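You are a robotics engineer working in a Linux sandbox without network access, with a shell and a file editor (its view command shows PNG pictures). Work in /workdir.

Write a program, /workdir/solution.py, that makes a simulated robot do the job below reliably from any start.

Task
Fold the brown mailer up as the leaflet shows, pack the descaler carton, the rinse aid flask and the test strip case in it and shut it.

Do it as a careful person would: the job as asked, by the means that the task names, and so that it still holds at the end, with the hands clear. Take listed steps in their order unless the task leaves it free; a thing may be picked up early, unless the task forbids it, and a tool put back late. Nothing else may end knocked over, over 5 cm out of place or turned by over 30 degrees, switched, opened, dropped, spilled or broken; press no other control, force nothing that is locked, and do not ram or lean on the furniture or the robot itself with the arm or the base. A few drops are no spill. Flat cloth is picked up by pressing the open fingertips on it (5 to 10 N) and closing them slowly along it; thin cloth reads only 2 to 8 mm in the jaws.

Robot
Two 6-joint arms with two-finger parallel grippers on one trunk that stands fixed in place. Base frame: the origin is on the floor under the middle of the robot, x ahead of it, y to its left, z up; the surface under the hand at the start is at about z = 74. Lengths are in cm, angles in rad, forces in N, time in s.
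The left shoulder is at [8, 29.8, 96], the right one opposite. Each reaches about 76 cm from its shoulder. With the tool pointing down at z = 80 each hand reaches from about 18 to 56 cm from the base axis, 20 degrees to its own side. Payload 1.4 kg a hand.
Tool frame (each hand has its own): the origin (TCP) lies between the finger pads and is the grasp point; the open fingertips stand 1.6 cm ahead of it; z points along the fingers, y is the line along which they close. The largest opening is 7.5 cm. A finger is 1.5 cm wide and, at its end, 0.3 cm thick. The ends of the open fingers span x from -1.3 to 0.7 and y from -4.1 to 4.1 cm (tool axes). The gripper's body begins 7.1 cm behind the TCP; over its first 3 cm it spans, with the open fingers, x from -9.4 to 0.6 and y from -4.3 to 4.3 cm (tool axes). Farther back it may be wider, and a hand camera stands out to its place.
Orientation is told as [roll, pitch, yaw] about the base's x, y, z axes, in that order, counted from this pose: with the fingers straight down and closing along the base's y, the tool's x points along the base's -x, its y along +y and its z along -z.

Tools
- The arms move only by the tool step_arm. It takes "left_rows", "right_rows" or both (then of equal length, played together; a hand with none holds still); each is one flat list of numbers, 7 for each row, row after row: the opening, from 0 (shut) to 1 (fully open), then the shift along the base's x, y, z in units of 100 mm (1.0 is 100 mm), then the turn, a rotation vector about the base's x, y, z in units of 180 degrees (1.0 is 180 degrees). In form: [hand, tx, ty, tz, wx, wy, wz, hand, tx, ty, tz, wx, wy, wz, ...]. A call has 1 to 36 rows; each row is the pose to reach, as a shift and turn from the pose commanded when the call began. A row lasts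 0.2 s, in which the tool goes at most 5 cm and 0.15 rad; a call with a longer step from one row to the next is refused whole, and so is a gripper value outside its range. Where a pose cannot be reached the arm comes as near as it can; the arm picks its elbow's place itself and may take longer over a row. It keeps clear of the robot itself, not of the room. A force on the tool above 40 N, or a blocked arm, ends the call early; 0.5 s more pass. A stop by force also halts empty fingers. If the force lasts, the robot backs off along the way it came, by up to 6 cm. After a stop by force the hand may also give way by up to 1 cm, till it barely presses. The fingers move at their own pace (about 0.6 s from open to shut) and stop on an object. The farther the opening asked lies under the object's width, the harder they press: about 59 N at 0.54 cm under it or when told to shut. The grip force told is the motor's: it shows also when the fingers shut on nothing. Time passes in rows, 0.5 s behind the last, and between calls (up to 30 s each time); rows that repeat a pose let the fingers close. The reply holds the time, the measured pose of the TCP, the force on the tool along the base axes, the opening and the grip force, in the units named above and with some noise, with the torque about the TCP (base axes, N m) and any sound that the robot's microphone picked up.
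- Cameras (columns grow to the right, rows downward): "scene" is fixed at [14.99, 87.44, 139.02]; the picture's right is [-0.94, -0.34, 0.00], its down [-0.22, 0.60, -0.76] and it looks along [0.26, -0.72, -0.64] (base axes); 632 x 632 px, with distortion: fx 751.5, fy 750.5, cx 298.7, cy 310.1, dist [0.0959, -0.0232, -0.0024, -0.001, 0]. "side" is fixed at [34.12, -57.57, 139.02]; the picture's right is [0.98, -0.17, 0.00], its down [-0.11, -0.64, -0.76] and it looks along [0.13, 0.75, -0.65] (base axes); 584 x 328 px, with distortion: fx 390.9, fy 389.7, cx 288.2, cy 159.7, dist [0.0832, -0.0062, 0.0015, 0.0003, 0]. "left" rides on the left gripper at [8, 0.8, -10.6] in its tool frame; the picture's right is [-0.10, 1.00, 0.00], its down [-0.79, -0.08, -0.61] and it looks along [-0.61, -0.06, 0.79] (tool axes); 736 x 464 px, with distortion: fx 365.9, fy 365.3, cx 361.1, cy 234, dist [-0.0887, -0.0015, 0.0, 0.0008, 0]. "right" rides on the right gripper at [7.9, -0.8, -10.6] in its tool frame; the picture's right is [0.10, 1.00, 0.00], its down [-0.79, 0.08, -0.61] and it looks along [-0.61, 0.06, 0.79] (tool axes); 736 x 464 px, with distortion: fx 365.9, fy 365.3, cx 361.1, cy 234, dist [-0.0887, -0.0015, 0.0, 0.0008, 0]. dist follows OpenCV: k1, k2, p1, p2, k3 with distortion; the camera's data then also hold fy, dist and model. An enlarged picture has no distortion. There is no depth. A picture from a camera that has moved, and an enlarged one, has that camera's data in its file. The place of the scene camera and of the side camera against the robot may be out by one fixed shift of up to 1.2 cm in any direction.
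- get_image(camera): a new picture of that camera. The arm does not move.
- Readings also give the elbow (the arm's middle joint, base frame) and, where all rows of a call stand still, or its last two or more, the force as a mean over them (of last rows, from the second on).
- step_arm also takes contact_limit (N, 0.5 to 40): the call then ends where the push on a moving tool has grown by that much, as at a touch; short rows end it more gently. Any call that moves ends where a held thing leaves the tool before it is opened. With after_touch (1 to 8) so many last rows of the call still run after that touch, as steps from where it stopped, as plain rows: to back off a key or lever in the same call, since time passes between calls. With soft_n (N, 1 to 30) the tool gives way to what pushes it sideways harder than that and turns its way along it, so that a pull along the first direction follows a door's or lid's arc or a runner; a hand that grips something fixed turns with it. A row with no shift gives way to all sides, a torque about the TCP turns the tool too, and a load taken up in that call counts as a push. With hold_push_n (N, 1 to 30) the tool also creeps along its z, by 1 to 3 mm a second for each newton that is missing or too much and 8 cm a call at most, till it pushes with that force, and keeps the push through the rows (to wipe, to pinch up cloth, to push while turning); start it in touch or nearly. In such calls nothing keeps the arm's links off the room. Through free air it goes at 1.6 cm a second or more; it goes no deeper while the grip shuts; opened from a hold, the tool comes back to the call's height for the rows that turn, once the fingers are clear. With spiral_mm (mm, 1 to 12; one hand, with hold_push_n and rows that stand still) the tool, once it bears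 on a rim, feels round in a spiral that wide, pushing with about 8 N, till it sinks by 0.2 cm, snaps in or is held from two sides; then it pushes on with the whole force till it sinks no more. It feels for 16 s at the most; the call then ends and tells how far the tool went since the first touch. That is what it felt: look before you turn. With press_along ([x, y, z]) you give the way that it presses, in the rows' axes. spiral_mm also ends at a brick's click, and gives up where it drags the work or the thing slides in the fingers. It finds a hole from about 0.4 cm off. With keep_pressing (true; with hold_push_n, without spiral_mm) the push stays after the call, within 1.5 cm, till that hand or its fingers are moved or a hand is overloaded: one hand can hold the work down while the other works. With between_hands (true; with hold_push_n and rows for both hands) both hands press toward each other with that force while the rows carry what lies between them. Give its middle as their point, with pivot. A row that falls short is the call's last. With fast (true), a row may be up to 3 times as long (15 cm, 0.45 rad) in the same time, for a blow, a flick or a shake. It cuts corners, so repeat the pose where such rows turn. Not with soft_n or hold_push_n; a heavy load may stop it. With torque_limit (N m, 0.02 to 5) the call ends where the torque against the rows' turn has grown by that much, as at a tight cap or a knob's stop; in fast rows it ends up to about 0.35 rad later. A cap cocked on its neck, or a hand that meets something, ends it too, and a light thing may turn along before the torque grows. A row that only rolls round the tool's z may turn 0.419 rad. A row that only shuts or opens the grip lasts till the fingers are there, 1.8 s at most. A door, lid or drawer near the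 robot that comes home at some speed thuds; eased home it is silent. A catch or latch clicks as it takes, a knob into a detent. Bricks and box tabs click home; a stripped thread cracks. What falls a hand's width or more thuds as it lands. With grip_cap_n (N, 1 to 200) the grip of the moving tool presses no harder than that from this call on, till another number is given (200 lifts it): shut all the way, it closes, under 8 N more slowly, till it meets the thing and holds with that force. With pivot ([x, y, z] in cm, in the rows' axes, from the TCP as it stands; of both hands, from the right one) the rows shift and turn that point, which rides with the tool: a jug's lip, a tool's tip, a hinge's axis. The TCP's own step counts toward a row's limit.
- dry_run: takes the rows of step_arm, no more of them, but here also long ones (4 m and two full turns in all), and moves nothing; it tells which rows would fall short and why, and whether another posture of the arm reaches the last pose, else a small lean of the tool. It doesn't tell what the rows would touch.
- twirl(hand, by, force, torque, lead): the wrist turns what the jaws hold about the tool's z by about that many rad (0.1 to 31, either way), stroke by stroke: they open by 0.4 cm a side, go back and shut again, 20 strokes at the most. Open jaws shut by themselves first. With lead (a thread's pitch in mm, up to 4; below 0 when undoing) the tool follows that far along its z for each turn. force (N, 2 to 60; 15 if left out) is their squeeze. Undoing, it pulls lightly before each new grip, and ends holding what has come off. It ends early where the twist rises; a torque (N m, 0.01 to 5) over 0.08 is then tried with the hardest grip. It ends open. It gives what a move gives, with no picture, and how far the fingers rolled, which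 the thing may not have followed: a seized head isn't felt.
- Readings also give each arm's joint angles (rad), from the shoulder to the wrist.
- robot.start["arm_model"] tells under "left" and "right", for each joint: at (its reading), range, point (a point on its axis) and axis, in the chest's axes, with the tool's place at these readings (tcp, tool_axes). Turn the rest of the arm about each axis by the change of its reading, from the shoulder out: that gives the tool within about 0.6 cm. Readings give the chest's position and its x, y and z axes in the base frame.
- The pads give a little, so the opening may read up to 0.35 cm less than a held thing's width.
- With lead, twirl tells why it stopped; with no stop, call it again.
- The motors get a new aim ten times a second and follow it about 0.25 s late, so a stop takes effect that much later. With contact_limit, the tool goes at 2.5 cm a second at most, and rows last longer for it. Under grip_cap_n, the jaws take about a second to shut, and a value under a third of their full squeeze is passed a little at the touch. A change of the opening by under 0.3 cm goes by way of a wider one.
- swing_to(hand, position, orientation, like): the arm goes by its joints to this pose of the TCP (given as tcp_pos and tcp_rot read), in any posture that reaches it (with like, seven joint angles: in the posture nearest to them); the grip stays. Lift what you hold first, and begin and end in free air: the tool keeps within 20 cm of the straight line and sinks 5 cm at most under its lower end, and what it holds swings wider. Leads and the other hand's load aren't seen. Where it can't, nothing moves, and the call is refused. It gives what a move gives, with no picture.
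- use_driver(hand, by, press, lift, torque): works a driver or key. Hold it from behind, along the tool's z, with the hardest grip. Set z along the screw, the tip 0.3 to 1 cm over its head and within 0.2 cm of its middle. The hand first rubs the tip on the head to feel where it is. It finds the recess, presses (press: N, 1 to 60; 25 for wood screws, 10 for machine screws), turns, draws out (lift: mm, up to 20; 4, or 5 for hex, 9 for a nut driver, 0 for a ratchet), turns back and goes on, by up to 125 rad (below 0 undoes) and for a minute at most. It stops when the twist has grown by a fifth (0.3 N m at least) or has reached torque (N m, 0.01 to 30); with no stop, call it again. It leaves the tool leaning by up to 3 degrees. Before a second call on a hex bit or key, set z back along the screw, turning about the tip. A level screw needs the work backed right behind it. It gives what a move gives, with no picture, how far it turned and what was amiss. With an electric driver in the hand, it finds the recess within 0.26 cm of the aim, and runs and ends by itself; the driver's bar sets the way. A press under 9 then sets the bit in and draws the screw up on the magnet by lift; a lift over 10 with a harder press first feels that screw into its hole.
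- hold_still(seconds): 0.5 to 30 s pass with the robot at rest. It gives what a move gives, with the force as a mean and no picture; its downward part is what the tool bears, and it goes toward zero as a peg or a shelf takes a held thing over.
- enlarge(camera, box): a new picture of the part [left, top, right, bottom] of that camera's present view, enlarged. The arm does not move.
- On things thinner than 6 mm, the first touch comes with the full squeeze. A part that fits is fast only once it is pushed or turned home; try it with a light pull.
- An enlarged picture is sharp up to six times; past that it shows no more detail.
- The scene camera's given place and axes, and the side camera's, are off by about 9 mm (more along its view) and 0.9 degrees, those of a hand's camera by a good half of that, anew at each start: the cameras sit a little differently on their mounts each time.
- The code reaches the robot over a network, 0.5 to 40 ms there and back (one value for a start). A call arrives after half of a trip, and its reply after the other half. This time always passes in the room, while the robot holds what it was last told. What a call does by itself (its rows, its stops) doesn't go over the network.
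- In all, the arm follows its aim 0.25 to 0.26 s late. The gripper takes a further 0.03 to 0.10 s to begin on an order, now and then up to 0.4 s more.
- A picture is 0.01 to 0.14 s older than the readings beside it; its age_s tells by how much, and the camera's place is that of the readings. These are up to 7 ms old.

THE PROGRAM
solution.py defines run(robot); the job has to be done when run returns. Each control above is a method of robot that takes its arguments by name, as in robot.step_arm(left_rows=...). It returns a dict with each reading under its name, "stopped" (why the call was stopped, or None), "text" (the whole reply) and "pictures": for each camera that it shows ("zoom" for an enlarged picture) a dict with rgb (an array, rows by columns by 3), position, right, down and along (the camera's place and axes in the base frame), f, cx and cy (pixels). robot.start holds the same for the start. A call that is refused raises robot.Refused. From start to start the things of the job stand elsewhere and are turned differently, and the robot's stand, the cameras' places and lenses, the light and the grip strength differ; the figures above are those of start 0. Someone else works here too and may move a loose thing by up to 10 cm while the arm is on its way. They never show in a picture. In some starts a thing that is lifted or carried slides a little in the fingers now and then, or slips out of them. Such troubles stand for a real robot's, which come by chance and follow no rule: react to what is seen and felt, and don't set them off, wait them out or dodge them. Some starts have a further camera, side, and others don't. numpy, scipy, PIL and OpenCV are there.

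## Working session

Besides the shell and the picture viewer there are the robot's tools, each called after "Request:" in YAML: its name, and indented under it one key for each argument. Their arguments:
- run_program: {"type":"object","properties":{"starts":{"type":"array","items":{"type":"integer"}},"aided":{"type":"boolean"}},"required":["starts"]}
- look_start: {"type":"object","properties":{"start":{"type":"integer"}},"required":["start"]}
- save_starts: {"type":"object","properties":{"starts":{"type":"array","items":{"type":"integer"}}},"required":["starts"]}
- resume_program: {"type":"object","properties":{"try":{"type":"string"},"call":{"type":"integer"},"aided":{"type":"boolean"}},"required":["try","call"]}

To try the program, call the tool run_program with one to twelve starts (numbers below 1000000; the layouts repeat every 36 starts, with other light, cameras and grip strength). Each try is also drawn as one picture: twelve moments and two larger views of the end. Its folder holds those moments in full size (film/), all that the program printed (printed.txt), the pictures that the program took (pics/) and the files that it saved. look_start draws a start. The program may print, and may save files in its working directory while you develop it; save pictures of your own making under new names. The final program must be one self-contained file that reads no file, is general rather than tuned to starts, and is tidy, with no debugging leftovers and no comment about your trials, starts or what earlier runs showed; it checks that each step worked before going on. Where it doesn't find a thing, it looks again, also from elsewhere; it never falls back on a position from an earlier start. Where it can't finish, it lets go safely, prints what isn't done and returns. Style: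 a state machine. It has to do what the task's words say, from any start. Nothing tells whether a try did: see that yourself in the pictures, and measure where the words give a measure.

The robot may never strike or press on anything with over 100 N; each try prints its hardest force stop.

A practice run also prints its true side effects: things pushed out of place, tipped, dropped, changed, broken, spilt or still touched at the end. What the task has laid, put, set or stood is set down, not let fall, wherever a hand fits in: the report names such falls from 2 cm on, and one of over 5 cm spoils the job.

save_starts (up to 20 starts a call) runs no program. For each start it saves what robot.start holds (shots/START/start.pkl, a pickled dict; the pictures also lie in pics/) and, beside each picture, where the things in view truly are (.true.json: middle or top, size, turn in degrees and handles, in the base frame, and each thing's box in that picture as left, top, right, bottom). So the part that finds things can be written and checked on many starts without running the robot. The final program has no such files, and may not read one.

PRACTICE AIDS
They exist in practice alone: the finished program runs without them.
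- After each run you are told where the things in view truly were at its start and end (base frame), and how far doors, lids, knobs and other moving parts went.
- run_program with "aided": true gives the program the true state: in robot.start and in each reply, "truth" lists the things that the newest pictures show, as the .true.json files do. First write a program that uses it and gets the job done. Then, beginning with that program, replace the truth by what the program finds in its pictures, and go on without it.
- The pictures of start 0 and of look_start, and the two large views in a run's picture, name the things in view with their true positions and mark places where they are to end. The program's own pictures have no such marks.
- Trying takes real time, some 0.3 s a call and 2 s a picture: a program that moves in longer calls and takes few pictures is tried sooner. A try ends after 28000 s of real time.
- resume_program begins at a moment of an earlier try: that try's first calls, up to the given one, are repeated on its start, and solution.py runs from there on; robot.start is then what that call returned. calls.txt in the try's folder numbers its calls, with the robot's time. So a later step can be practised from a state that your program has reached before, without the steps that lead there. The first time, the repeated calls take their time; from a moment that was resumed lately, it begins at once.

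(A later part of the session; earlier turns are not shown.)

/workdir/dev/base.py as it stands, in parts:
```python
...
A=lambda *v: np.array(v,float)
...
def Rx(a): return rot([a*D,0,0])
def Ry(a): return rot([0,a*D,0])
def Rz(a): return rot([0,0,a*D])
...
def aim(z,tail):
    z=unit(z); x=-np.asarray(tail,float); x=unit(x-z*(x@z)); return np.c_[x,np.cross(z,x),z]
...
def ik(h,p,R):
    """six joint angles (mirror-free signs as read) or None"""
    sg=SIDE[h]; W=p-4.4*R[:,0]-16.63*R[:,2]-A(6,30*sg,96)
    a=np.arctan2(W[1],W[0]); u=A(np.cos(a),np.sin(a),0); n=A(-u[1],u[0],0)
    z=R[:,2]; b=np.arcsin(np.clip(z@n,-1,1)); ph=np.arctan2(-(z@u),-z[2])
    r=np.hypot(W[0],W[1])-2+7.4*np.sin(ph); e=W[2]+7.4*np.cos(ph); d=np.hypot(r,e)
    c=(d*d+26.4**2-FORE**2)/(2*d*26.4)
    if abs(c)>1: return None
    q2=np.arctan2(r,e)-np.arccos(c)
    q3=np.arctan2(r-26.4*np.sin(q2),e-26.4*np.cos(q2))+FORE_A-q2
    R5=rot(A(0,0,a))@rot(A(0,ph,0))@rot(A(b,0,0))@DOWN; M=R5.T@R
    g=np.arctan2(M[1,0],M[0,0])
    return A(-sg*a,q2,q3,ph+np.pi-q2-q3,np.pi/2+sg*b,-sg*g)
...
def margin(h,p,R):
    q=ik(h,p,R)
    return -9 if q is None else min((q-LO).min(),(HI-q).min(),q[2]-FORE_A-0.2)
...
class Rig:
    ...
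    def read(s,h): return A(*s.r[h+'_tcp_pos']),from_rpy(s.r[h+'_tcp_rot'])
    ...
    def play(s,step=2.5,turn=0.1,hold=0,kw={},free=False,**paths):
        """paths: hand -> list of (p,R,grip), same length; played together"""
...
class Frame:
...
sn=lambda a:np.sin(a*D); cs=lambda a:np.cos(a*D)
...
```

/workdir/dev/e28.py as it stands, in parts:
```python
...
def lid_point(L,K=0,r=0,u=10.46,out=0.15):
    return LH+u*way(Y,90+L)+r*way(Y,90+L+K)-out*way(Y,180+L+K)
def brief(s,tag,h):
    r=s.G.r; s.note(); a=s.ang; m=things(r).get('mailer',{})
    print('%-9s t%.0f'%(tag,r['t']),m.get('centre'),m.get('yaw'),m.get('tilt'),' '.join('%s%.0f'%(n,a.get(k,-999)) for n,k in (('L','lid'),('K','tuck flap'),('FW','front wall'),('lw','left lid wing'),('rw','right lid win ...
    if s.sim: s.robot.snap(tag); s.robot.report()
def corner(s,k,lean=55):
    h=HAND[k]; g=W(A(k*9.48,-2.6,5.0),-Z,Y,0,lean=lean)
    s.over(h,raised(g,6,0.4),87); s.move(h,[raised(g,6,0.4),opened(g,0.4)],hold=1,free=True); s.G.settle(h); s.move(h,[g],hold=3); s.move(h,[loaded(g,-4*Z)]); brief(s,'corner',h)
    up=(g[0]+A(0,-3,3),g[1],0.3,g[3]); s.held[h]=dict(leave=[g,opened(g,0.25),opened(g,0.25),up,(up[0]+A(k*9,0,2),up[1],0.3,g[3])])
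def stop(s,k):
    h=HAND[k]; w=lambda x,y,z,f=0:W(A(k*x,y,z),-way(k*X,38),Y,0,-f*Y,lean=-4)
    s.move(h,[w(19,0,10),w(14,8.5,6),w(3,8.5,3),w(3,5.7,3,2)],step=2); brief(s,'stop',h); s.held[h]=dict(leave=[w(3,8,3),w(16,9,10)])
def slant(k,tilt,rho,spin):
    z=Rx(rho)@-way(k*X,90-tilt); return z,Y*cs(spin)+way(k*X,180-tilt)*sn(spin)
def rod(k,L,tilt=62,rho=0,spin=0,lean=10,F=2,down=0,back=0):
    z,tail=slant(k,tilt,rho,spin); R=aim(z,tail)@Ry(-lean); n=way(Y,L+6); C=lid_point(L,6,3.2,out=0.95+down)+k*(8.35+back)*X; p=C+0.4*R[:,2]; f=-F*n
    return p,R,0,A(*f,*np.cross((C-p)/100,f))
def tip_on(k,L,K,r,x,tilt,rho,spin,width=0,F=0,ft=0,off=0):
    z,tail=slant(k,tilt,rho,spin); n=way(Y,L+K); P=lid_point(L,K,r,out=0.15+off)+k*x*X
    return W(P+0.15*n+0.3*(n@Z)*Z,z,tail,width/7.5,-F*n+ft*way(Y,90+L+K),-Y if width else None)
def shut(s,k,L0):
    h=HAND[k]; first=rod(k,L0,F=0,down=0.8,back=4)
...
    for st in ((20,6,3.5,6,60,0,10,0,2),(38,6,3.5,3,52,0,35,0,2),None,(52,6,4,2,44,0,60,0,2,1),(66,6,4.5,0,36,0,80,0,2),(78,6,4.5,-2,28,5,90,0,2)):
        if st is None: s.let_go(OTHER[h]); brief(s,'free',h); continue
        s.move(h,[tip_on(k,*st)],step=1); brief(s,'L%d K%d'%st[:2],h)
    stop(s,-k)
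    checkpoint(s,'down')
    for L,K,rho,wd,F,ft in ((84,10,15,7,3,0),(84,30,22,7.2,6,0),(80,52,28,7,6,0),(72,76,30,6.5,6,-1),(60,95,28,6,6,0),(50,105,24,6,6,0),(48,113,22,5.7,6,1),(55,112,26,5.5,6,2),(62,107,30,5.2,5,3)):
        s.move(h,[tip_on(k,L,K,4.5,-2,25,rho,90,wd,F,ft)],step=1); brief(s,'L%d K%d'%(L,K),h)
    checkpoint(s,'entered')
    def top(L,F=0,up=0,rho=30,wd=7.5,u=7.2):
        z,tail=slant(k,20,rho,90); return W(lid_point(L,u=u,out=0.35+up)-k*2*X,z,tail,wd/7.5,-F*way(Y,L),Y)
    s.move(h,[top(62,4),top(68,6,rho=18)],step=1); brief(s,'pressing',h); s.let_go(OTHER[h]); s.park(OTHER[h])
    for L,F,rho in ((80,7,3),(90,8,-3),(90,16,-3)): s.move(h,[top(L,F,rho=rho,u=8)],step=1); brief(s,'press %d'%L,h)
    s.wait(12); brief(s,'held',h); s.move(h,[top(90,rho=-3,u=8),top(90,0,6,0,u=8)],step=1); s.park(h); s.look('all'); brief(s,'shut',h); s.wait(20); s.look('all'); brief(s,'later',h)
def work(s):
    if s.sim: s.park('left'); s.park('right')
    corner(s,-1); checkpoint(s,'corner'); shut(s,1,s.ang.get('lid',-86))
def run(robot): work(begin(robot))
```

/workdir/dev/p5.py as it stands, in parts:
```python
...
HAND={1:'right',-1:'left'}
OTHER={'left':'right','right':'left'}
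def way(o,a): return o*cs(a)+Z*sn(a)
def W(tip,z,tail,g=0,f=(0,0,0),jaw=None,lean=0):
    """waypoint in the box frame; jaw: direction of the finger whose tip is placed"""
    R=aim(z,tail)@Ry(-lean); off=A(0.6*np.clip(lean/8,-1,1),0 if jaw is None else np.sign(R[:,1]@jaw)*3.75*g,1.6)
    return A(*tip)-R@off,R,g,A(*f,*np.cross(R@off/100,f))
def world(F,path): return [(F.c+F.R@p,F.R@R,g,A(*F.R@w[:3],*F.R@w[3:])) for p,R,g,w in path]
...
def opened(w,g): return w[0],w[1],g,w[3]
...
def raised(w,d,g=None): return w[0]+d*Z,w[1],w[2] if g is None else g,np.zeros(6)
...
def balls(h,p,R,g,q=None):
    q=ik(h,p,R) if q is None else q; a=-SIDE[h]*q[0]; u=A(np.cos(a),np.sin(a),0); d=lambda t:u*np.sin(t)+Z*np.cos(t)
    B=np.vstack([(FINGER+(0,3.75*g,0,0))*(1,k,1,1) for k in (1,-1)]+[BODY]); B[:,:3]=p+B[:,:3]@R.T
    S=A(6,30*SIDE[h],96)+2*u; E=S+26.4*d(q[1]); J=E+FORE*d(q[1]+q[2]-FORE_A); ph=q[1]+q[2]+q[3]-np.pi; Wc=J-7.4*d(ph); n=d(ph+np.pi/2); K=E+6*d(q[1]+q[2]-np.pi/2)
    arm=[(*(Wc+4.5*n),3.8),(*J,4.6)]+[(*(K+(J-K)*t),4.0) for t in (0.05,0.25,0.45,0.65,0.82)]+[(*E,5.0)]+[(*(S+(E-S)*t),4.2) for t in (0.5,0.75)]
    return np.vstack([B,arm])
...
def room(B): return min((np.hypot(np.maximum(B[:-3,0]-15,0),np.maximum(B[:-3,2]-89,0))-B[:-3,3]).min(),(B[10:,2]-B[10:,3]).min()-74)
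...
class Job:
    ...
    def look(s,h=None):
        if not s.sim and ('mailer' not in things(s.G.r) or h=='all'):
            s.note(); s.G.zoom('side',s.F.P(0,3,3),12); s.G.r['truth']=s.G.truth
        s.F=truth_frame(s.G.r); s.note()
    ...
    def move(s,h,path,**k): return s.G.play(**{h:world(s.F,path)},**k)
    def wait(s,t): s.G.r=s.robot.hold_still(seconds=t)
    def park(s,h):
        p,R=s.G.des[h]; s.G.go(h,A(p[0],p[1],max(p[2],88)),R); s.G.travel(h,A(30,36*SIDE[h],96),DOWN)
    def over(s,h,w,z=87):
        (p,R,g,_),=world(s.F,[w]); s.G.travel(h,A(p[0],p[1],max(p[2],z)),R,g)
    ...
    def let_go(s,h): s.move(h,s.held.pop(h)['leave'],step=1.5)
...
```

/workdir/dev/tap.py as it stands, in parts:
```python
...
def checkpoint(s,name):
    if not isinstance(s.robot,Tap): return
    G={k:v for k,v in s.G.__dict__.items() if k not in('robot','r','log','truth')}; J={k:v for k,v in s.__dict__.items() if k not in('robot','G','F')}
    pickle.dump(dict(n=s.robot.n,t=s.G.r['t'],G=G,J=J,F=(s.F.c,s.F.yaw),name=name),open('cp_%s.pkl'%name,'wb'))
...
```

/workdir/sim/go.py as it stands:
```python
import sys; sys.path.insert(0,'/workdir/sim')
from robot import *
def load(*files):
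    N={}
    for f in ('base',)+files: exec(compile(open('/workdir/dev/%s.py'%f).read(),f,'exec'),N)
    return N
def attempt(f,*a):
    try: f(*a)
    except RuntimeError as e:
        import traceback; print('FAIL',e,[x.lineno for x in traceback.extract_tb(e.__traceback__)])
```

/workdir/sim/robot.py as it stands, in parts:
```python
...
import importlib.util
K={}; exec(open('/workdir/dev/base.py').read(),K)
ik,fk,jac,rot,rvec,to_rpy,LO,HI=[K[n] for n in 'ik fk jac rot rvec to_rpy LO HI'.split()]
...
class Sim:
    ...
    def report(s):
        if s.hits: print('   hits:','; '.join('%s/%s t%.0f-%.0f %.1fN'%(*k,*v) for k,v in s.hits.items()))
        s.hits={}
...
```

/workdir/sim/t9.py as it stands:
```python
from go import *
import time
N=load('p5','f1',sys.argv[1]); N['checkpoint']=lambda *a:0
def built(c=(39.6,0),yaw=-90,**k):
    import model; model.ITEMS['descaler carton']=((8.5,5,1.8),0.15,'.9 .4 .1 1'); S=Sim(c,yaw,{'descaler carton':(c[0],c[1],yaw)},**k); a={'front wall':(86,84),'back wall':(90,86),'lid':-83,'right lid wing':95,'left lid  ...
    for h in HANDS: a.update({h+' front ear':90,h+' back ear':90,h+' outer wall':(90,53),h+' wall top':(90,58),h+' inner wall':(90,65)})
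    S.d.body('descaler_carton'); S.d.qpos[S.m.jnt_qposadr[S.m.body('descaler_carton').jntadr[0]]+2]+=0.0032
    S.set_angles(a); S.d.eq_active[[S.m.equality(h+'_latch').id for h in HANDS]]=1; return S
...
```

```bash
cd /workdir; python3 - <<'E'
s=open('/workdir/dev/e28.py').read()
a=s.index('def stop(s,k)'); b=s.index('def work')
s=s[:a]+'''def slant(k,tilt,rho,spin):
    z=Rx(rho)@-way(k*X,90-tilt); return z,Y*cs(spin)+way(k*X,180-tilt)*sn(spin)
def rod(k,L,F=3,down=0,back=0):
    R=aim(*slant(k,62,0,0))@Ry(-np.interp(L,(-50,0),(12,0))); C=lid_point(L,u=8,out=np.interp(L,(-86,0),(1.0,0.8))+down)+k*(8.87+back)*X; p=C+0.4*R[:,2]; f=-F*way(Y,L)
    return p,R,0,A(*f,*np.cross((C-p)/100,f))
def tip_on(k,L,K,r,x,tilt,rho,spin,F=0,ft=0,off=0):
    """fingertip on the outer face of the tuck, or of the lid for r below 0"""
    K=K*(r>0); n=way(Y,L+K); R=aim(*slant(k,tilt,rho,spin)); P=lid_point(L,K,r,out=0.15+off)+k*x*X
    corners=np.array([(a,b,1.6) for a in (-.6,.6) for b in (-.3,.3)])@R.T; p=P-R[:,2]*1.6+n*(1.6*R[:,2]@n-(corners@n).min()); f=-F*n+ft*way(Y,90+L+K)
    return p,R,0,A(*f,*np.cross((P-p)/100,f))
def shut(s,k,L0):
    h=HAND[k]; o=OTHER[h]; first=rod(k,L0,F=0,down=0.8,back=4)
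    s.over(h,raised(first,3),84); s.move(h,[first,rod(k,L0,F=0,down=0.8)],hold=1,free=True); brief(s,'under',h)
    for L in (-75,-50,-25,0): s.move(h,[rod(k,L)],step=1); brief(s,'rod %d'%L,h)
    for st in ((16,0,-3,5,60,-5,0,3),(33,0,-3.5,2,55,-6,0,3,-1.5),None,(50,0,-3.5,2,50,-3,0,3,-1),(70,0,-3.5,2,45,0,0,3),(88,0,-3.5,2,45,0,0,4)):
        if st is None: s.let_go(o); brief(s,'free',h); continue
        s.move(h,[tip_on(k,*st)],step=1); brief(s,'L%d'%st[0],h)
    back=lambda L,F,off=0,ft=0:tip_on(-k,L,0,-7.3,2,42,0,0,F,ft,off)
    s.move(o,[raised(back(88,0),4),back(88,0,0.6)],free=True); s.move(o,[back(88,3),back(88,14)],step=0.5); brief(s,'backed',o); checkpoint(s,'down')
    front=lambda L,K,rho,F=0,ft=0,off=0,r=4.8:tip_on(k,L,K,r,1.5,35,rho,90,F,ft,off)
    s.move(h,[tip_on(k,88,0,-3.5,3,45,0,0,0,0,2),front(88,0,0,off=1.5),front(88,0,0,off=0.3)],free=True); brief(s,'moved',h)
    for L,K,rho,F,ft,N in ((87,12,0,4,0,12),(85,32,0,6,0,10),(81,52,0,6,0,7),(73,76,8,6,-1,5),(60,95,18,6,-1,4),(49,105,24,6,0,4),(47,114,26,6,0,5),(54,113,26,6,1,8),(62,107,26,4,1,14)):
        s.G.play(step=1,**{h:world(s.F,[front(L,K,rho,F,ft)]),o:world(s.F,[back(L,N)])}); brief(s,'L%d K%d'%(L,K),h)
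    checkpoint(s,'entered'); w=front(62,98,26); s.G.play(step=1,**{h:world(s.F,[w]),o:world(s.F,[back(66,18)])}); brief(s,'left',o)
    s.move(o,[back(80,18),back(88,18)],step=0.4); brief(s,'pushed',o)
    top=lambda L,F,off=0:tip_on(k,L,0,-1.5,1.5,25,0,90,F,0,off)
    s.move(h,[raised(w,7),top(66,0,1.5)]); s.move(h,[top(70,4),top(90,8),top(90,15)],step=1); brief(s,'pressed',h); s.move(o,[back(88,0),back(88,0,5)]); s.park(o)
    s.wait(10); brief(s,'held',h); s.move(h,[top(90,0),top(90,0,6)],step=1); s.park(h); s.look('all'); brief(s,'shut',h); s.wait(20); s.look('all'); brief(s,'later',h)
'''+s[b:]
s=s.replace("s.robot.report()","s.robot.hits={k:v for k,v in s.robot.hits.items() if not ('left_mid' in k[0] and k[1].endswith(('inner_wall','outer_wall')))}; s.robot.report()")
open('/workdir/dev/e28.py','w').write(s)
E
sim/run sim/t9.py e28 | cut -c1-200
```

```text
corner    t10 [39.3, -0.0, 74.1] -89 0 L-86 K-0 FW85 lw102 rw95 e [ 0. -0. -0.] F [ 1. -0. 12.]
under     t14 [39.4, 0.1, 74.1] -89 0 L-86 K-0 FW85 lw102 rw95 e [0. 0. 0.] F [2. 4. 4.]
rod -75   t16 [39.6, 0.3, 74.1] -89 0 L-68 K-0 FW85 lw102 rw95 e [ 0.1 -0.3 -0.9] F [ 1. 14. -5.]
rod -50   t17 [39.7, 0.5, 74.2] -88 0 L-50 K0 FW84 lw102 rw95 e [-0.   0.1 -0.5] F [ 2. 14. -4.]
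rod -25   t18 [39.5, 0.5, 74.2] -89 0 L-25 K-0 FW85 lw102 rw95 e [-0.   0.3 -0.3] F [-0. -1. -6.]
rod 0     t19 [39.3, 0.2, 74.2] -90 0 L-3 K-0 FW85 lw102 rw95 e [0.  0.3 0.1] F [ 1. 16. -2.]
L16       t20 [39.1, -0.0, 74.2] -90 1 L12 K0 FW85 lw102 rw95 e [-0.1  0.2  0.3] F [ 2. 17. -1.]
L33       t22 [39.0, -0.2, 74.1] -91 0 L23 K0 FW85 lw102 rw95 e [-0.4 -0.6  0.6] F [ 0. 17.  0.]
free      t25 [37.0, -0.4, 75.2] -95 11 L-18 K0 FW85 lw102 rw95 e [-0.2  0.   0.9] F [-1. 10. -0.]
   hits: right_plate/tuck_flap t23-25 0.2N
L50       t26 [36.7, -0.4, 76.1] -95 21 L-25 K-0 FW85 lw102 rw95 e [-0.5  0.4  1.1] F [-1. 14. -1.]
L70       t27 [34.3, -0.3, 75.3] -102 13 L-18 K-0 FW85 lw102 rw95 e [-0.5  0.3  1. ] F [-1. 14. -2.]
   hits: right_plate/lid t27-27 0.4N
L88       t28 [32.9, -0.2, 74.7] -107 6 L-15 K-0 FW85 lw102 rw95 e [-0.9  0.2  1.5] F [2. 3. 6.]
   hits: right_plate/lid t27-28 0.7N
backed    t33 [31.2, -0.9, 74.3] -110 2 L-16 K-0 FW85 lw102 rw95 e [2.8 1.5 5.5] F [0. 2. 4.]
   hits: right_plate/lid t28-33 0.9N; left_mid-1/left_lid_wing t31-31 1.5NTraceback (most recent call last):
  File "/workdir/sim/t9.py", line 9, in <module>
    S=built(); t=time.time(); s=N['Job'](S); s.note(); attempt(N['work'],s); print(time.time()-t); S.film('view/s.png',views=((-80,12),),cols=6,n=30,W=260,H=220,span=42,at=(0,2,11))
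                                                       ~~~~~~~^^^^^^^^^^^^^
  File "/workdir/sim/go.py", line 8, in attempt
    try: f(*a)
         ~^^^^
  File "e28", line 42, in work
  File "e28", line 32, in shut
  File "p5", line 96, in move
  File "base", line 109, in play
  File "base", line 67, in send
  File "/workdir/sim/robot.py", line 85, in step_arm
    if np.linalg.norm(d[:,1:4],axis=1).max()>0.5: raise Refused('step too long')
                                                  ^^^^^^^^^^^^^^^^^^^^^^^^^^^^^^
robot.Refused: step too long
```

```bash
cd /workdir; sed -i 's/def corner(s,k,lean=55)/def corner(s,k,lean=66)/; s/(16,0,-3,5,60,-5,0,3),(33,0,-3.5,2,55,-6,0,3,-1.5),None,(50,0,-3.5,2,50,-3,0,3,-1)/(16,0,-3,5,60,-5,0,4),(33,0,-3.5,2,55,-6,0,4),(48,0,-4,0,50,-6,0,4,-1.5),None,(58,0,-4,0,50,-3,0,4,-1)/; s/(70,0,-3.5,2,45,0,0,3)/(72,0,-3.5,1,45,0,0,4)/; s/s.move(o,\[raised(back(88,0),4),back(88,0,0.6)\],free=True)/s.move(o,[raised(back(88,0),4),back(88,0,0.6)],free=True,step=2)/' dev/e28.py; sim/run sim/t9.py e28 | cut -c1-200
```

```text
corner    t15 [38.8, -0.2, 74.1] -90 0 L-86 K-0 FW84 lw102 rw95 e [-0.1 -0.1 -0.2] F [3. 3. 4.]
   hits: left_mid-1/front_wall t8-15 4.4N
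under     t19 [38.7, -0.3, 74.1] -91 0 L-86 K-0 FW84 lw102 rw95 e [-0. -0.  0.] F [2. 4. 4.]
   hits: left_mid-1/front_wall t15-19 7.4N
rod -75   t20 [38.8, -0.2, 74.2] -90 0 L-67 K-0 FW84 lw102 rw95 e [ 0.1 -0.3 -0.9] F [ 1. 13. -5.]
   hits: left_mid-1/front_wall t19-20 6.7N; right_mid1/right_lid_wing t19-20 2.2N
rod -50   t21 [38.8, -0.1, 74.3] -90 1 L-52 K0 FW83 lw102 rw95 e [-0.   0.1 -0.5] F [ 2. 14. -4.]
   hits: left_mid-1/front_wall t20-21 7.4N; right_mid1/right_lid_wing t20-20 1.1N
rod -25   t22 [38.8, -0.1, 74.3] -90 1 L-29 K0 FW84 lw102 rw95 e [ 0.   0.4 -0.3] F [ 0. -1. -6.]
   hits: left_mid-1/front_wall t21-22 6.8N
rod 0     t24 [38.7, -0.2, 74.3] -91 1 L-8 K-0 FW84 lw102 rw95 e [ 0.1  0.5 -0. ] F [ 1. 16. -2.]
   hits: left_mid-1/front_wall t23-24 7.8N
L16       t25 [38.6, -0.2, 74.3] -91 2 L7 K0 FW84 lw102 rw95 e [-0.1  0.6  0.4] F [ 2. 17. -1.]
   hits: left_mid-1/front_wall t24-25 7.2N
L33       t26 [38.5, -0.3, 74.3] -91 2 L24 K0 FW83 lw102 rw95 e [-0.3  0.2  0.4] F [ 1. 17.  0.]
   hits: left_mid-1/front_wall t25-26 6.7N
L48       t27 [38.4, -0.3, 74.3] -91 2 L34 K0 FW83 lw102 rw95 e [-0.6 -0.8  0.4] F [2. 8. 5.]
   hits: left_mid-1/front_wall t26-27 7.8N
free      t30 [34.0, -0.1, 74.2] -94 0 L-6 K0 FW84 lw102 rw95 e [-0.3  0.3  1.1] F [0. 2. 4.]
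   hits: left_mid-1/front_wall t27-27 8.1N; right_plate/tuck_flap t28-30 0.5N
L58       t31 [32.7, -0.2, 74.2] -96 0 L-7 K0 FW84 lw102 rw95 e [-0.8  0.8  1.9] F [-2. 14. -2.]
   hits: right_plate/tuck_flap t31-31 0.5N
L72       t32 [31.9, -0.5, 74.2] -100 0 L-6 K-0 FW84 lw102 rw95 e [-0.7  0.7  1.5] F [-2. 14. -2.]
   hits: right_plate/tuck_flap t31-32 0.6N; right_plate/lid t32-32 0.5N
L88       t34 [31.7, -0.5, 74.1] -100 0 L-7 K-0 FW85 lw102 rw95 e [-0.8  0.3  1.5] F [-1.  2.  6.]
   hits: right_plate/lid t33-33 0.7N
backed    t39 [31.1, -1.2, 74.1] -106 0 L-12 K0 FW85 lw102 rw95 e [2.8 2.  5.6] F [1. 1. 4.]
   hits: right_plate/lid t34-38 1.1N
moved     t43 [29.6, -0.8, 76.9] -107 31 L-9 K0 FW85 lw102 rw95 e [ 0.7 -2.2 -1.9] F [2. 4. 9.]
   hits: right_plate/lid t39-42 0.9N; right_plate/tuck_flap t39-43 0.8N
L87 K12   t44 [25.8, -0.5, 76.4] -112 25 L-6 K0 FW84 lw102 rw95 e [-0.6 -0.1  0.7] F [2. 1. 7.]
   hits: right_plate/tuck_flap t43-43 1.2N; right_plate/lid t44-44 1.0N
L85 K32   t45 [25.3, -0.4, 76.5] -113 26 L-13 K0 FW84 lw102 rw95 e [-1.6  0.1  1.2] F [-1.  0.  8.]
   hits: right_plate/lid t44-45 0.8N
L81 K52   t45 [25.4, -0.4, 76.3] -113 24 L-16 K0 FW84 lw102 rw95 e [-1.4 -0.8  1. ] F [ 6. -9.  4.]
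   hits: right_plate/lid t45-45 0.9N
L73 K76   t46 [25.5, -0.5, 76.0] -113 20 L-14 K0 FW84 lw102 rw95 e [-0.3 -2.2 -0.4] F [-6. 10. -3.]
   hits: right_plate/lid t46-46 0.4N
L60 K95   t47 [25.5, -0.5, 75.9] -113 19 L-13 K0 FW85 lw102 rw95 e [-0.3 -2.2 -0.7] F [-6. 10. -3.]
   hits: right_plate/lid t46-47 0.5N; right_plate/tuck_flap t47-47 0.3N
L49 K105  t48 [25.6, -0.5, 75.9] -113 19 L-13 K0 FW85 lw102 rw95 e [-0.9 -1.3  0. ] F [-6. 10. -2.]
   hits: right_plate/tuck_flap t48-48 0.5N
L47 K114  t49 [25.6, -0.5, 75.7] -113 17 L-13 K0 FW85 lw102 rw95 e [-0.7 -1.6 -0.7] F [-2.  2.  4.]
   hits: right_plate/tuck_flap t48-49 0.5N
L54 K113  t50 [25.7, -0.6, 75.6] -113 15 L-8 K0 FW85 lw102 rw95 e [-0.7 -1.6 -0.4] F [2. 1. 8.]
   hits: right_plate/tuck_flap t49-50 0.5N
L62 K107  t51 [25.5, -0.5, 76.0] -113 20 L-10 K0 FW85 lw102 rw95 e [-0.7 -0.9 -0. ] F [1. 1. 9.]
   hits: right_plate/tuck_flap t50-50 0.5N; right_plate/lid t50-51 0.9N
left      t52 [25.2, -0.4, 76.7] -113 28 L-15 K0 FW85 lw102 rw95 e [3.  6.  5.1] F [0. 2. 4.]
   hits: right_plate/lid t51-52 1.0N
pushed    t53 [25.2, -0.4, 76.7] -113 28 L-15 K0 FW85 lw102 rw95 e [3.9 3.9 7.1] F [1. 3. 6.]
   hits: right_plate/lid t52-53 0.3N
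pressed   t58 [25.6, -0.6, 75.7] -113 17 L-12 K0 FW85 lw102 rw95 e [-3.3  3.7  4.1] F [1. 2. 6.]
   hits: right_plate/lid t54-58 1.3N; right_plate/tuck_flap t54-55 1.7N
held      t73 [25.5, -0.7, 75.8] -114 18 L-15 K0 FW85 lw102 rw95 e [-3.4  3.8  4.2] F [1. 2. 5.]
   hits: right_plate/lid t58-72 1.2N
shut      t81 [25.9, -0.9, 74.1] -114 0 L-22 K-0 FW85 lw102 rw95 e [0.3 0.3 0.2] F [-3. 11.  3.]
   hits: right_plate/lid t73-74 1.3N; right_plate/tuck_flap t74-77 0.8N
later     t101 [25.9, -0.9, 74.1] -114 0 L-22 K-0 FW85 lw102 rw95 e [0.2 0.3 0.2] F [-3. 11.  3.]
14.613089084625244
```

```bash
cd /workdir
python3 - <<'E'
s=open('/workdir/dev/e28.py').read()
s=s.replace('def corner(s,k,lean=66)','def corner(s,k,lean=35)').replace('W(A(k*9.48,-2.6,5.0)','W(A(k*9.48,-1.5,4.6)')
s=s.replace("up=(g[0]+A(0,-3,3),g[1],0.3,g[3]); s.held[h]=dict(leave=[g,opened(g,0.25),opened(g,0.25),up,(up[0]+A(k*9,0,2),up[1],0.3,g[3])])","up=(g[0]+A(0,-1.5,4.5),g[1],0.25,g[3]); s.held[h]=dict(leave=[g,opened(g,0.25),opened(g,0.25),up,(up[0]+A(k*9,0,2),up[1],0.3,g[3])])")
a=s.index('def rod('); b=s.index('def tip_on')
s=s[:a]+'''def astride(k,L,K,width,F=0,C=0,back=0,tilt=68,M=0):
    """jaws either side of the tuck's side edge"""
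    a=L+K; roll=max(a,-20); P=lid_point(L,K,2.8,out=0)+k*(7.6+back)*X
    R=Rx(roll)@aim(*slant(k,tilt,0,90+a-roll)); f=-F*way(Y,L)-C*way(Y,90+L)
    return P,R,width/7.5,A(*f,*(M*X))
'''+s[b:]
a=s.index("    h=HAND[k]; o=OTHER[h]; first=rod"); b=s.index("    front=lambda")
s=s[:a]+'''    h=HAND[k]; o=OTHER[h]; first=astride(k,L0,0,4.5,back=4.5)
    s.over(h,raised(first,3),84); s.move(h,[first,astride(k,L0,0,4.5),astride(k,L0,0,2)],hold=1,free=True); brief(s,'astride',h)
    for L,wd in ((-70,1.7),(-45,1.3),(-18,1.0)): s.move(h,[astride(k,L,3,wd,2)],step=1); brief(s,'lift %d'%L,h)
    s.move(h,[astride(k,-18,3,0,1.5)],hold=2); s.move(h,[astride(k,-12,5,0,1,7,M=0.1)]); brief(s,'gripped',h); s.let_go(o); brief(s,'free',h)
    for L,C in ((10,8),(30,6),(50,3),(68,1)): s.move(h,[astride(k,L,10,0,1,C,M=0.2)],step=1); brief(s,'crank %d'%L,h)
    back=lambda L,F,off=0,ft=0:tip_on(-k,L,0,-7.3,2,42,0,0,F,ft,off)
    s.move(o,[raised(back(68,0,1),4),back(68,0,0.6)],free=True,step=2); s.move(o,[back(68,3),back(68,10,0,-2)],step=0.5); brief(s,'backed',o)
    s.move(h,[astride(k,68,2,0),astride(k,68,2,4),astride(k,68,2,4),astride(k,68,2,4,back=5)]); brief(s,'off',o); s.move(o,[back(88,14)],step=0.5); brief(s,'down',o); checkpoint(s,'down')
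'''+s[b:]
s=s.replace("s.move(h,[tip_on(k,88,0,-3.5,3,45,0,0,0,0,2),front(88,0,0,off=1.5),front(88,0,0,off=0.3)],free=True)","s.move(h,[raised(astride(k,68,2,0,back=5),5),front(88,0,0,off=5),front(88,0,0,off=0.3)],free=True)")
open('/workdir/dev/e28.py','w').write(s)
E
sim/run sim/t9.py e28 2>&1| cut -c1-200
```

```text
corner    t9 [39.5, -0.2, 74.1] -89 0 L-86 K-0 FW85 lw102 rw95 e [-0.2 -0.2 -0. ] F [ 0. -0. 10.]
FAIL out of reach right [ 58.23 -12.1   84.87] None [8, 44, 26, 101, 127]
0.964348316192627
```

```bash
cd /workdir; python3 - <<'E'
s=open('/workdir/dev/e28.py').read()
s=s.replace('''a=L+K; roll=max(a,-20); P=lid_point(L,K,2.8,out=0)+k*(7.6+back)*X
    R=Rx(roll)@aim(*slant(k,tilt,0,90+a-roll)); f=''','''a=L+K; u=np.clip((-20-a)/66,0,1); P=lid_point(L,K,2.6,out=0)+k*(7.7+back)*X
    R=Rx(a)@Rz(-k*22*u)@aim(*slant(k,75+32*u,0,90)); f=''')
open('/workdir/dev/e28.py','w').write(s)
E
sim/run sim/t9.py e28 2>&1| cut -c1-200
```

```text
corner    t9 [39.5, -0.2, 74.1] -89 0 L-86 K-0 FW85 lw102 rw95 e [-0.2 -0.2 -0. ] F [ 0. -0. 10.]
astride   t14 [39.7, -0.1, 74.1] -89 0 L-86 K-0 FW85 lw102 rw95 e [ 0.1 -0.1 -0.1] F [  2. -11.   5.]
lift -70  t16 [39.7, -0.1, 74.1] -89 0 L-65 K0 FW85 lw102 rw95 e [ 0.1 -0.  -0.9] F [-2. 16. -4.]
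lift -45  t17 [39.6, -0.1, 74.1] -89 0 L-45 K1 FW85 lw102 rw95 e [ 0.1  0.3 -0.7] F [-3. -3. -5.]
lift -18  t19 [39.5, -0.1, 74.1] -90 0 L-19 K2 FW84 lw102 rw95 e [ 0.2  0.4 -0.4] F [ 5. 17.  0.]
gripped   t21 [39.3, -0.1, 74.1] -90 0 L-13 K1 FW84 lw102 rw95 e [-0.2  0.5  1.1] F [ 6. 15.  4.]
   hits: right_mid1/tuck_flap t20-20 0.1N; right_mid-1/tuck_flap t20-20 0.2N
free      t24 [39.0, 0.5, 74.1] -91 0 L-15 K4 FW84 lw102 rw95 e [-0.4  0.8  1.6] F [2. 5. 3.]
   hits: left_tail-1/left_lid_wing t22-22 0.4N
crank 10  t26 [38.8, 0.7, 74.1] -91 0 L10 K6 FW84 lw102 rw95 e [-0.4  0.6  1.5] F [ 2. 10.  4.]
crank 30  t28 [39.0, 0.6, 74.1] -91 0 L31 K5 FW85 lw102 rw95 e [-0.5  0.1  1.3] F [-1.  9. -2.]
crank 50  t29 [39.3, 0.6, 74.4] -90 2 L49 K5 FW85 lw102 rw95 e [-0.4 -0.4  0.6] F [ 3.  4. 15.]
FAIL out of reach right [34.33 -7.7  88.37] [ 0.34  0.52 -3.4   4.67  0.59 -1.3 ] [8, 44, 29, 96, 100]
6.281115770339966
```

```bash
cd /workdir; python3 - <<'E'
s=open('/workdir/dev/base.py').read()
s=s.replace("q3=np.arctan2(r-26.4*np.sin(q2),e-26.4*np.cos(q2))+FORE_A-q2","q3=(np.arctan2(r-26.4*np.sin(q2),e-26.4*np.cos(q2))+FORE_A-q2)%(2*np.pi)")
open('/workdir/dev/base.py','w').write(s)
E
cat > sim/t10.py <<'E'
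from go import *
N=load('p5','f1','e28'); globals().update(N)
k=1
R=[astride(k,-86,0,4.5,back=4.5),astride(k,-86,0,2),astride(k,-45,3,1),astride(k,-12,5,0),astride(k,30,8,0),astride(k,50,8,0),astride(k,66,6,0),astride(k,66,2,4,back=5)]
R2=[tip_on(k,L,K,4.8,1.5,35,rho,90) for L,K,rho in ((88,0,0),(81,52,0),(60,95,18),(47,114,26))]
Lf=[W(A(-9.48,-1.5,4.6),-Z,Y,0,lean=35)]+[tip_on(-k,L,0,-7.3,2,42,0,0) for L in (47,88)]
out=[]
for cx in (37,40,43,46):
  for cy in (-5,0,5,10):
    for yaw in (-110,-100,-90,-80,-70,-60):
        F=Frame((cx,cy),yaw); mm=lambda h,P:[round(margin(h,p,R_),2) for p,R_,g,w in world(F,P)]
        m=mm('right',R+R2)+mm('left',Lf)
        if min(m)>0:
            rm=min(room(balls(h,p,R_,g)) for h,P in (('right',R+R2),('left',Lf)) for p,R_,g,w in world(F,P)); out.append((min(m),round(rm,1),cx,cy,yaw,m))
for o in sorted(out,key=lambda o:-o[0])[:25]: print(*o[:5],np.array(o[5]))
E
sim/run sim/t10.py
```

```text
(no output)
```

```bash
cd /workdir; sed -i 's/if min(m)>0:/if sorted(m)[2]>-1:/; s/out.append((min(m),/out.append((sum(np.clip(m,-0.3,0.2)),/' sim/t10.py; sim/run sim/t10.py | head -14
```

```text
Traceback (most recent call last):
  File "/workdir/sim/t10.py", line 14, in <module>
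    rm=min(room(balls(h,p,R_,g)) for h,P in (('right',R+R2),('left',Lf)) for p,R_,g,w in world(F,P)); out.append((sum(np.clip(m,-0.3,0.2)),round(rm,1),cx,cy,yaw,m))
  File "/workdir/sim/t10.py", line 14, in <genexpr>
    rm=min(room(balls(h,p,R_,g)) for h,P in (('right',R+R2),('left',Lf)) for p,R_,g,w in world(F,P)); out.append((sum(np.clip(m,-0.3,0.2)),round(rm,1),cx,cy,yaw,m))
                ~~~~~^^^^^^^^^^
  File "p5", line 19, in balls
TypeError: 'NoneType' object is not subscriptable
```

```bash
cd /workdir; sed -i 's/for p,R_,g,w in world(F,P)); out/for p,R_,g,w in world(F,P) if ik(h,p,R_) is not None); out/' sim/t10.py; sim/run sim/t10.py | head -14
```

```text
2.4400000000000004 3.2 40 5 -80 [ 0.33  0.37  0.15  0.23  0.36  0.36 -0.18  0.07  1.04  1.03  0.92  0.9   0.71  0.87  0.88]
2.42 4.7 46 0 -90 [ 0.29  0.3   0.17  0.24  0.39  0.34 -0.17  0.02  1.05  1.04  0.97  0.95  1.06  0.63  0.77]
2.4 3.7 40 10 -80 [ 0.23  0.18  0.21  0.28  0.47  0.32 -0.14 -0.04  1.07  1.07  1.09  1.06  0.58  0.84  0.84]
2.39 1.6 43 -5 -90 [ 0.4   0.46  0.12  0.22  0.28  0.31 -0.25  0.12  0.87  0.88  0.75  0.72  1.11  0.77  0.88]
2.3800000000000003 5.1 46 5 -90 [ 0.3   0.22  0.24  0.3   0.52  0.3  -0.14 -0.08  1.09  1.08  1.12  1.1   0.93  0.67  0.79]
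2.32 -1.3 40 -5 -90 [ 0.4   0.46  0.12  0.22  0.28  0.19 -0.44  0.11  0.76  0.76  0.64  0.62  1.    0.89  0.89]
2.26 1.5 46 10 -100 [ 0.72  0.72  0.45  0.51  0.66  0.22 -0.13 -0.21  1.19  1.19  1.28  1.3   0.89  0.28  0.42]
2.25 2.6 43 10 -90 [ 0.6   0.49  0.32  0.38  0.67  0.23 -0.17 -0.18  1.15  1.14  1.19  1.17  0.71  0.71  0.81]
2.2399999999999998 5.4 46 10 -90 [ 0.21 -0.03  0.24  0.36  0.63  0.31 -0.07 -0.06  1.12  1.12  1.3   1.27  0.84  0.59  0.71]
2.21 0.1 37 0 -80 [ 0.39  0.45  0.11  0.22  0.26  0.26 -0.29 -0.01  0.81  0.81  0.68  0.66  0.77  0.93  0.93]
2.17 0.3 37 5 -80 [ 0.45  0.51  0.16  0.24  0.39  0.25 -0.33 -0.09  0.94  0.95  0.82  0.8   0.61  0.88  0.88]
2.1599999999999997 0.9 37 10 -80 [ 0.52  0.57  0.23  0.29  0.51  0.23 -0.25 -0.19  1.1   1.09  1.    0.97  0.48  0.84  0.84]
2.15 1.7 43 0 -90 [ 0.46  0.53  0.17  0.25  0.41  0.25 -0.31 -0.12  0.98  0.99  0.86  0.84  0.94  0.85  0.85]
2.13 2.2 43 5 -90 [ 0.53  0.6   0.25  0.31  0.54  0.21 -0.26 -0.21  1.11  1.1   1.01  0.99  0.81  0.8   0.82]
```

```bash
cd /workdir; cat > sim/t10.py <<'E'
from go import *
N=load('p5','f1','e28'); globals().update(N)
k=1
for c,yaw in (((40,0),-90),((43,0),-90),((40,0),-80),((42,2),-75),((40,0),-65),((43,-4),-80),((40,0),-110),((40,0),-135)):
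    F=Frame(c,yaw); print(c,yaw,'start',[round(margin('right',*world(F,[astride(k,a,0,2)])[0][:2]),2) for a in (-86,-60,-45,-20)])
    for phi in (30,45,60,75,88):
        o=[]
        for a in (-15,10,45,55,65,75,85):
            P=lid_point(min(a,70),a-min(a,70),2.6,out=0)+7.7*X; R=Rx(a)@aim(*slant(k,phi,0,90)); (p,R,_,_),=world(F,[(P,R,0,np.zeros(6))]); m=margin('right',p,R)
            o.append('%5.2f/%2.0f'%(m,room(balls('right',p,R,0)) if m>-1 else 0))
        print('   ',phi,*o)
E
sim/run sim/t10.py
```

```text
(40, 0) -90 start [np.float64(0.53), np.float64(0.3), np.float64(0.19), np.float64(0.21)]
    30 -9.00/ 0  0.76/23  0.49/11  0.30/ 8  0.17/ 2 -0.24/-2 -0.66/-5
    45  0.08/20  0.87/20  0.37/11  0.19/ 7  0.04/ 1 -0.52/-3 -0.86/-5
    60  0.39/16  0.59/16  0.32/10  0.16/ 5 -0.17/ 0 -0.64/-4 -0.91/-5
    75  0.23/13  0.32/13  0.32/ 9  0.16/ 4 -0.28/ 0 -0.60/-2 -0.80/-2
    88  0.09/10  0.13/10  0.04/ 7 -0.19/ 4 -0.43/ 2 -0.58/ 1 -0.67/ 1
(43, 0) -90 start [np.float64(0.53), np.float64(0.29), np.float64(0.19), np.float64(0.21)]
    30 -9.00/ 0  0.70/23  0.57/14  0.38/ 9  0.25/ 3 -0.17/-2 -0.57/-5
    45 -9.00/ 0  0.86/20  0.47/13  0.28/ 8  0.12/ 2 -0.38/-3 -0.71/-4
    60  0.21/16  0.58/16  0.43/12  0.27/ 7 -0.03/ 2 -0.45/-2 -0.73/-2
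    75  0.23/13  0.31/13  0.44/11  0.26/ 7 -0.12/ 3 -0.43/ 1 -0.62/ 1
    88  0.08/10  0.12/10  0.14/ 9 -0.07/ 7 -0.29/ 5 -0.43/ 4 -0.51/ 4
(40, 0) -80 start [np.float64(0.44), np.float64(0.2), np.float64(0.11), -9]
    30 -9.00/ 0  0.63/23  0.50/12  0.28/ 9  0.13/ 3 -0.37/-2 -0.79/-5
    45 -9.00/ 0  0.73/20  0.45/13  0.24/ 8  0.10/ 2 -0.48/-3 -0.85/-4
    60 -9.00/ 0  0.51/16  0.46/13  0.28/ 8  0.08/ 2 -0.42/-1 -0.75/-2
    75 -0.06/13  0.23/13  0.25/11  0.25/ 9  0.15/ 5 -0.26/ 2 -0.55/ 2
    88 -0.38/10 -0.00/10 -0.01/ 9 -0.02/ 8 -0.02/ 7 -0.02/ 7 -0.23/ 6
(42, 2) -75 start [-9, -9, -9, -9]
    30 -9.00/ 0  0.51/23  0.63/15  0.40/10  0.24/ 4 -0.21/-1 -0.61/-3
    45 -9.00/ 0  0.58/20  0.61/15  0.39/10  0.25/ 4 -0.24/ 0 -0.61/-1
    60 -9.00/ 0  0.49/16  0.52/13  0.46/11  0.30/ 6 -0.15/ 3 -0.49/ 2
    75 -9.00/ 0  0.22/13  0.20/11  0.20/10  0.19/ 8  0.04/ 7 -0.31/ 6
    88 -9.00/ 0 -0.66/10 -0.78/ 9 -0.52/ 8 -0.24/ 7 -0.19/ 4 -0.26/ 3
(40, 0) -65 start [-9, -9, -9, -9]
    30 -9.00/ 0  0.39/23  0.51/14  0.36/11  0.19/ 4 -0.25/-1 -0.71/-2
    45 -9.00/ 0  0.33/20  0.36/15  0.36/12  0.27/ 6 -0.09/ 2 -0.56/ 0
    60 -9.00/ 0  0.16/16  0.07/13  0.07/12  0.11/10  0.21/ 6 -0.29/ 4
    75 -9.00/ 0 -0.34/13 -0.80/11 -1.03/ 0 -0.85/ 8 -0.46/ 6 -0.01/ 3
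    88 -9.00/ 0 -9.00/ 0 -0.65/ 9 -0.55/ 8 -0.46/ 6 -0.41/ 4 -0.40/ 3
(43, -4) -80 start [-9, -9, -9, -9]
    30 -9.00/ 0  0.54/23  0.53/15  0.29/10  0.13/ 3 -0.37/-2 -0.80/-4
    45 -9.00/ 0  0.58/20  0.53/15  0.30/10  0.15/ 4 -0.36/-1 -0.77/-2
    60 -9.00/ 0  0.45/16  0.45/13  0.39/11  0.25/ 5 -0.20/ 2 -0.59/ 1
    75 -9.00/ 0  0.17/13  0.08/11  0.09/10  0.12/ 8  0.10/ 6 -0.29/ 5
    88 -9.00/ 0 -0.95/10 -0.50/ 9 -0.34/ 8 -0.26/ 6 -0.23/ 4 -0.24/ 3
(40, 0) -110 start [np.float64(0.76), np.float64(0.55), np.float64(0.44), np.float64(0.4)]
    30  0.36/23  0.93/21  0.63/ 9  0.52/ 6  0.45/ 1  0.34/-3 -0.19/-5
    45  0.73/20  0.97/19  0.40/ 9  0.29/ 5  0.24/ 1 -0.14/-3 -0.50/-5
    60  0.59/16  0.75/16  0.22/ 8  0.13/ 4 -0.17/-0 -0.52/-4 -0.76/-5
    75  0.44/13  0.55/13  0.12/ 4 -0.17/ 1 -0.55/-3 -0.80/-5 -0.93/-5
    88  0.41/10  0.29/10 -0.27/ 1 -0.53/-2 -0.76/-4 -0.89/-5 -0.95/-5
(40, 0) -135 start [np.float64(0.23), np.float64(0.16), np.float64(0.28), np.float64(0.46)]
    30  0.80/18  0.97/14  0.68/ 5  0.50/ 2  0.34/ 0  0.18/-3  0.04/-3
    45  0.99/16  0.82/12  0.72/ 5  0.54/ 3  0.38/ 0  0.25/-3  0.17/-5
    60  0.69/14  0.54/11  0.44/ 6  0.45/ 3  0.39/-1  0.10/-3 -0.20/-5
    75  0.43/13  0.30/11  0.24/ 4  0.05/ 1 -0.16/-2 -0.33/-5 -0.47/-5
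    88  0.18/ 8  0.16/ 6 -0.27/ 0 -0.41/-2 -0.54/-5 -0.62/-5 -0.66/-5
```

```bash
cd /workdir; python3 - <<'E'
s=open('/workdir/dev/e28.py').read()
a=s.index("    for L,C in ((10,8)"); b=s.index("    front=lambda")
s=s[:a]+'''    for L,C in ((10,7),(30,6),(53,4)): s.move(h,[astride(k,L,3,0,1,C,M=0.15)],step=1); brief(s,'crank %d'%L,h)
    back=lambda L,F,off=0,ft=0:tip_on(-k,L,0,-6.6,2,42,0,0,F,ft,off)
    s.move(o,[raised(back(53,0,1.5),2),back(53,0,0.8)],free=True,step=2); s.move(o,[back(53,3),back(55,9,0,-3.5)],step=0.5); brief(s,'backed',o)
    s.move(h,[astride(k,53,2,0),astride(k,53,2,4),astride(k,53,2,4)]); brief(s,'open',o); s.move(h,[astride(k,53,2,4,back=5)]); brief(s,'off',o); s.move(o,[back(70,9,0,-2),back(88,12)],step=0.5); brief(s,'down',o); checkpoint(s,'down')
'''+s[b:]
s=s.replace("raised(astride(k,68,2,0,back=5),5)","raised(astride(k,53,2,0,back=5),2)")
open('/workdir/dev/e28.py','w').write(s)
E
sim/run sim/t9.py e28 2>&1| cut -c1-200 | tail -n +8
```

```text
free      t24 [39.0, 0.5, 74.1] -91 0 L-15 K4 FW84 lw102 rw95 e [-0.4  0.8  1.6] F [2. 5. 3.]
   hits: left_tail-1/left_lid_wing t22-22 0.4N
crank 10  t26 [38.6, 0.6, 74.1] -91 0 L6 K4 FW84 lw102 rw95 e [-0.5  0.2  1.4] F [ 2. 11.  3.]
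crank 30  t27 [38.7, 0.6, 74.2] -91 0 L26 K4 FW85 lw102 rw95 e [-0.5 -0.2  1. ] F [-1. 10. -1.]
crank 53  t29 [39.1, 0.6, 74.2] -91 0 L49 K5 FW84 lw102 rw95 e [-0.5 -0.7  0.4] F [ 2.  4. 16.]
backed    t33 [38.6, 0.7, 74.1] -89 0 L53 K1 FW85 lw102 rw95 e [0.6 0.  0.6] F [ 1. 11.  7.]
open      t35 [36.3, 1.1, 74.1] -91 0 L32 K1 FW84 lw102 rw95 e [1.  0.5 1.5] F [0. 2. 6.]
off       t36 [35.3, 0.9, 74.1] -86 0 L-3 K0 FW85 lw102 rw91 e [1.3 1.  2.1] F [-0.  2.  4.]
   hits: left_plate/lid t35-35 0.3N
down      t37 [33.9, 1.1, 74.1] -81 0 L-8 K-0 FW85 lw102 rw91 e [2.7 1.6 4.8] F [-0.  3.  6.]
   hits: left_plate/lid t36-36 0.2N
moved     t41 [33.9, 1.1, 74.1] -81 0 L-8 K-0 FW85 lw102 rw91 e [-0.  -0.  -0.1] F [2. 1. 7.]
L87 K12   t42 [33.9, 1.1, 74.1] -81 0 L-8 K-0 FW84 lw102 rw91 e [-1.   0.4  1. ] F [1. 1. 7.]
L85 K32   t42 [33.8, 1.1, 74.1] -80 0 L-8 K-0 FW84 lw102 rw91 e [-1.1 -0.6  1. ] F [-1. -0.  7.]
L81 K52   t43 [33.9, 1.0, 74.1] -79 0 L-9 K-0 FW85 lw102 rw92 e [-1.  -1.   0.8] F [  6. -10.   4.]
   hits: left_plate/lid t43-43 0.5N; right_plate/right_lid_wing t43-43 1.0N
L73 K76   t44 [33.8, 0.7, 74.1] -71 0 L-11 K-0 FW85 lw102 rw91 e [-0.2 -2.9 -0.7] F [-6.  9. -3.]
   hits: left_plate/lid t43-43 0.2N; right_plate/right_lid_wing t44-44 0.2N
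L60 K95   t45 [33.8, 0.7, 74.1] -71 0 L-8 K-0 FW85 lw102 rw91 e [-0.1 -3.2 -1.5] F [-6. 10. -2.]
   hits: right_plate/right_lid_wing t44-44 0.2N
L49 K105  t46 [33.8, 0.7, 74.1] -71 0 L-8 K-0 FW85 lw102 rw91 e [-0.6 -2.4 -0.7] F [-6. 10. -2.]
L47 K114  t47 [33.8, 0.7, 74.1] -71 0 L-8 K-0 FW85 lw102 rw91 e [-0.3 -2.5 -1.4] F [-2.  1.  4.]
L54 K113  t48 [33.4, 0.7, 74.1] -70 0 L-7 K-0 FW85 lw102 rw90 e [-0.5 -2.5 -1. ] F [1. 1. 8.]
L62 K107  t49 [32.4, 0.6, 74.1] -65 0 L-8 K-0 FW85 lw102 rw91 e [-0.6 -1.8 -0.6] F [1. 1. 8.]
left      t50 [31.8, 0.5, 74.1] -63 0 L-8 K-0 FW85 lw102 rw91 e [3.1 5.3 5. ] F [-0.  2.  5.]
pushed    t51 [31.6, 0.5, 74.1] -62 0 L-8 K-0 FW85 lw102 rw91 e [4.  3.3 7. ] F [2. 2. 5.]
pressed   t55 [32.0, 0.8, 75.8] -63 18 L21 K-2 FW85 lw102 rw83 e [-0.7 -0.4  0.7] F [ 1. -0. 18.]
   hits: right_plate/tuck_flap t53-55 4.3N; right_mid-1/right_lid_wing t54-55 2.2N; right_plate/right_lid_wing t54-55 9.6N; left_stalk/left_lid_wing t55-55 2.3N; left_plate/lid t55-55 2.9N
held      t71 [31.8, -0.1, 76.5] -56 26 L33 K-0 FW84 lw102 rw89 e [-1.7  0.4  2. ] F [ 0. -0. 14.]
   hits: left_plate/lid t56-56 1.7N; right_plate/tuck_flap t56-71 4.0N; right_plate/right_lid_wing t56-71 12.5N; right_mid-1/right_lid_wing t56-68 5.9N; left_stalk/left_lid_wing t56-57 5.8N; left_mid-
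shut      t79 [31.1, -0.6, 74.1] -55 0 L-8 K-0 FW84 lw102 rw86 e [-0. -0. -0.] F [8. 9. 3.]
   hits: right_plate/right_lid_wing t71-72 8.0N; right_mid1/front_wall t71-72 2.0N; right_plate/tuck_flap t71-72 1.2N; right_mid-1/right_lid_wing t72-72 1.7N
later     t99 [30.8, -0.8, 74.1] -55 0 L-8 K-0 FW85 lw102 rw86 e [0. 0. 0.] F [8. 8. 3.]
14.668458223342896
```

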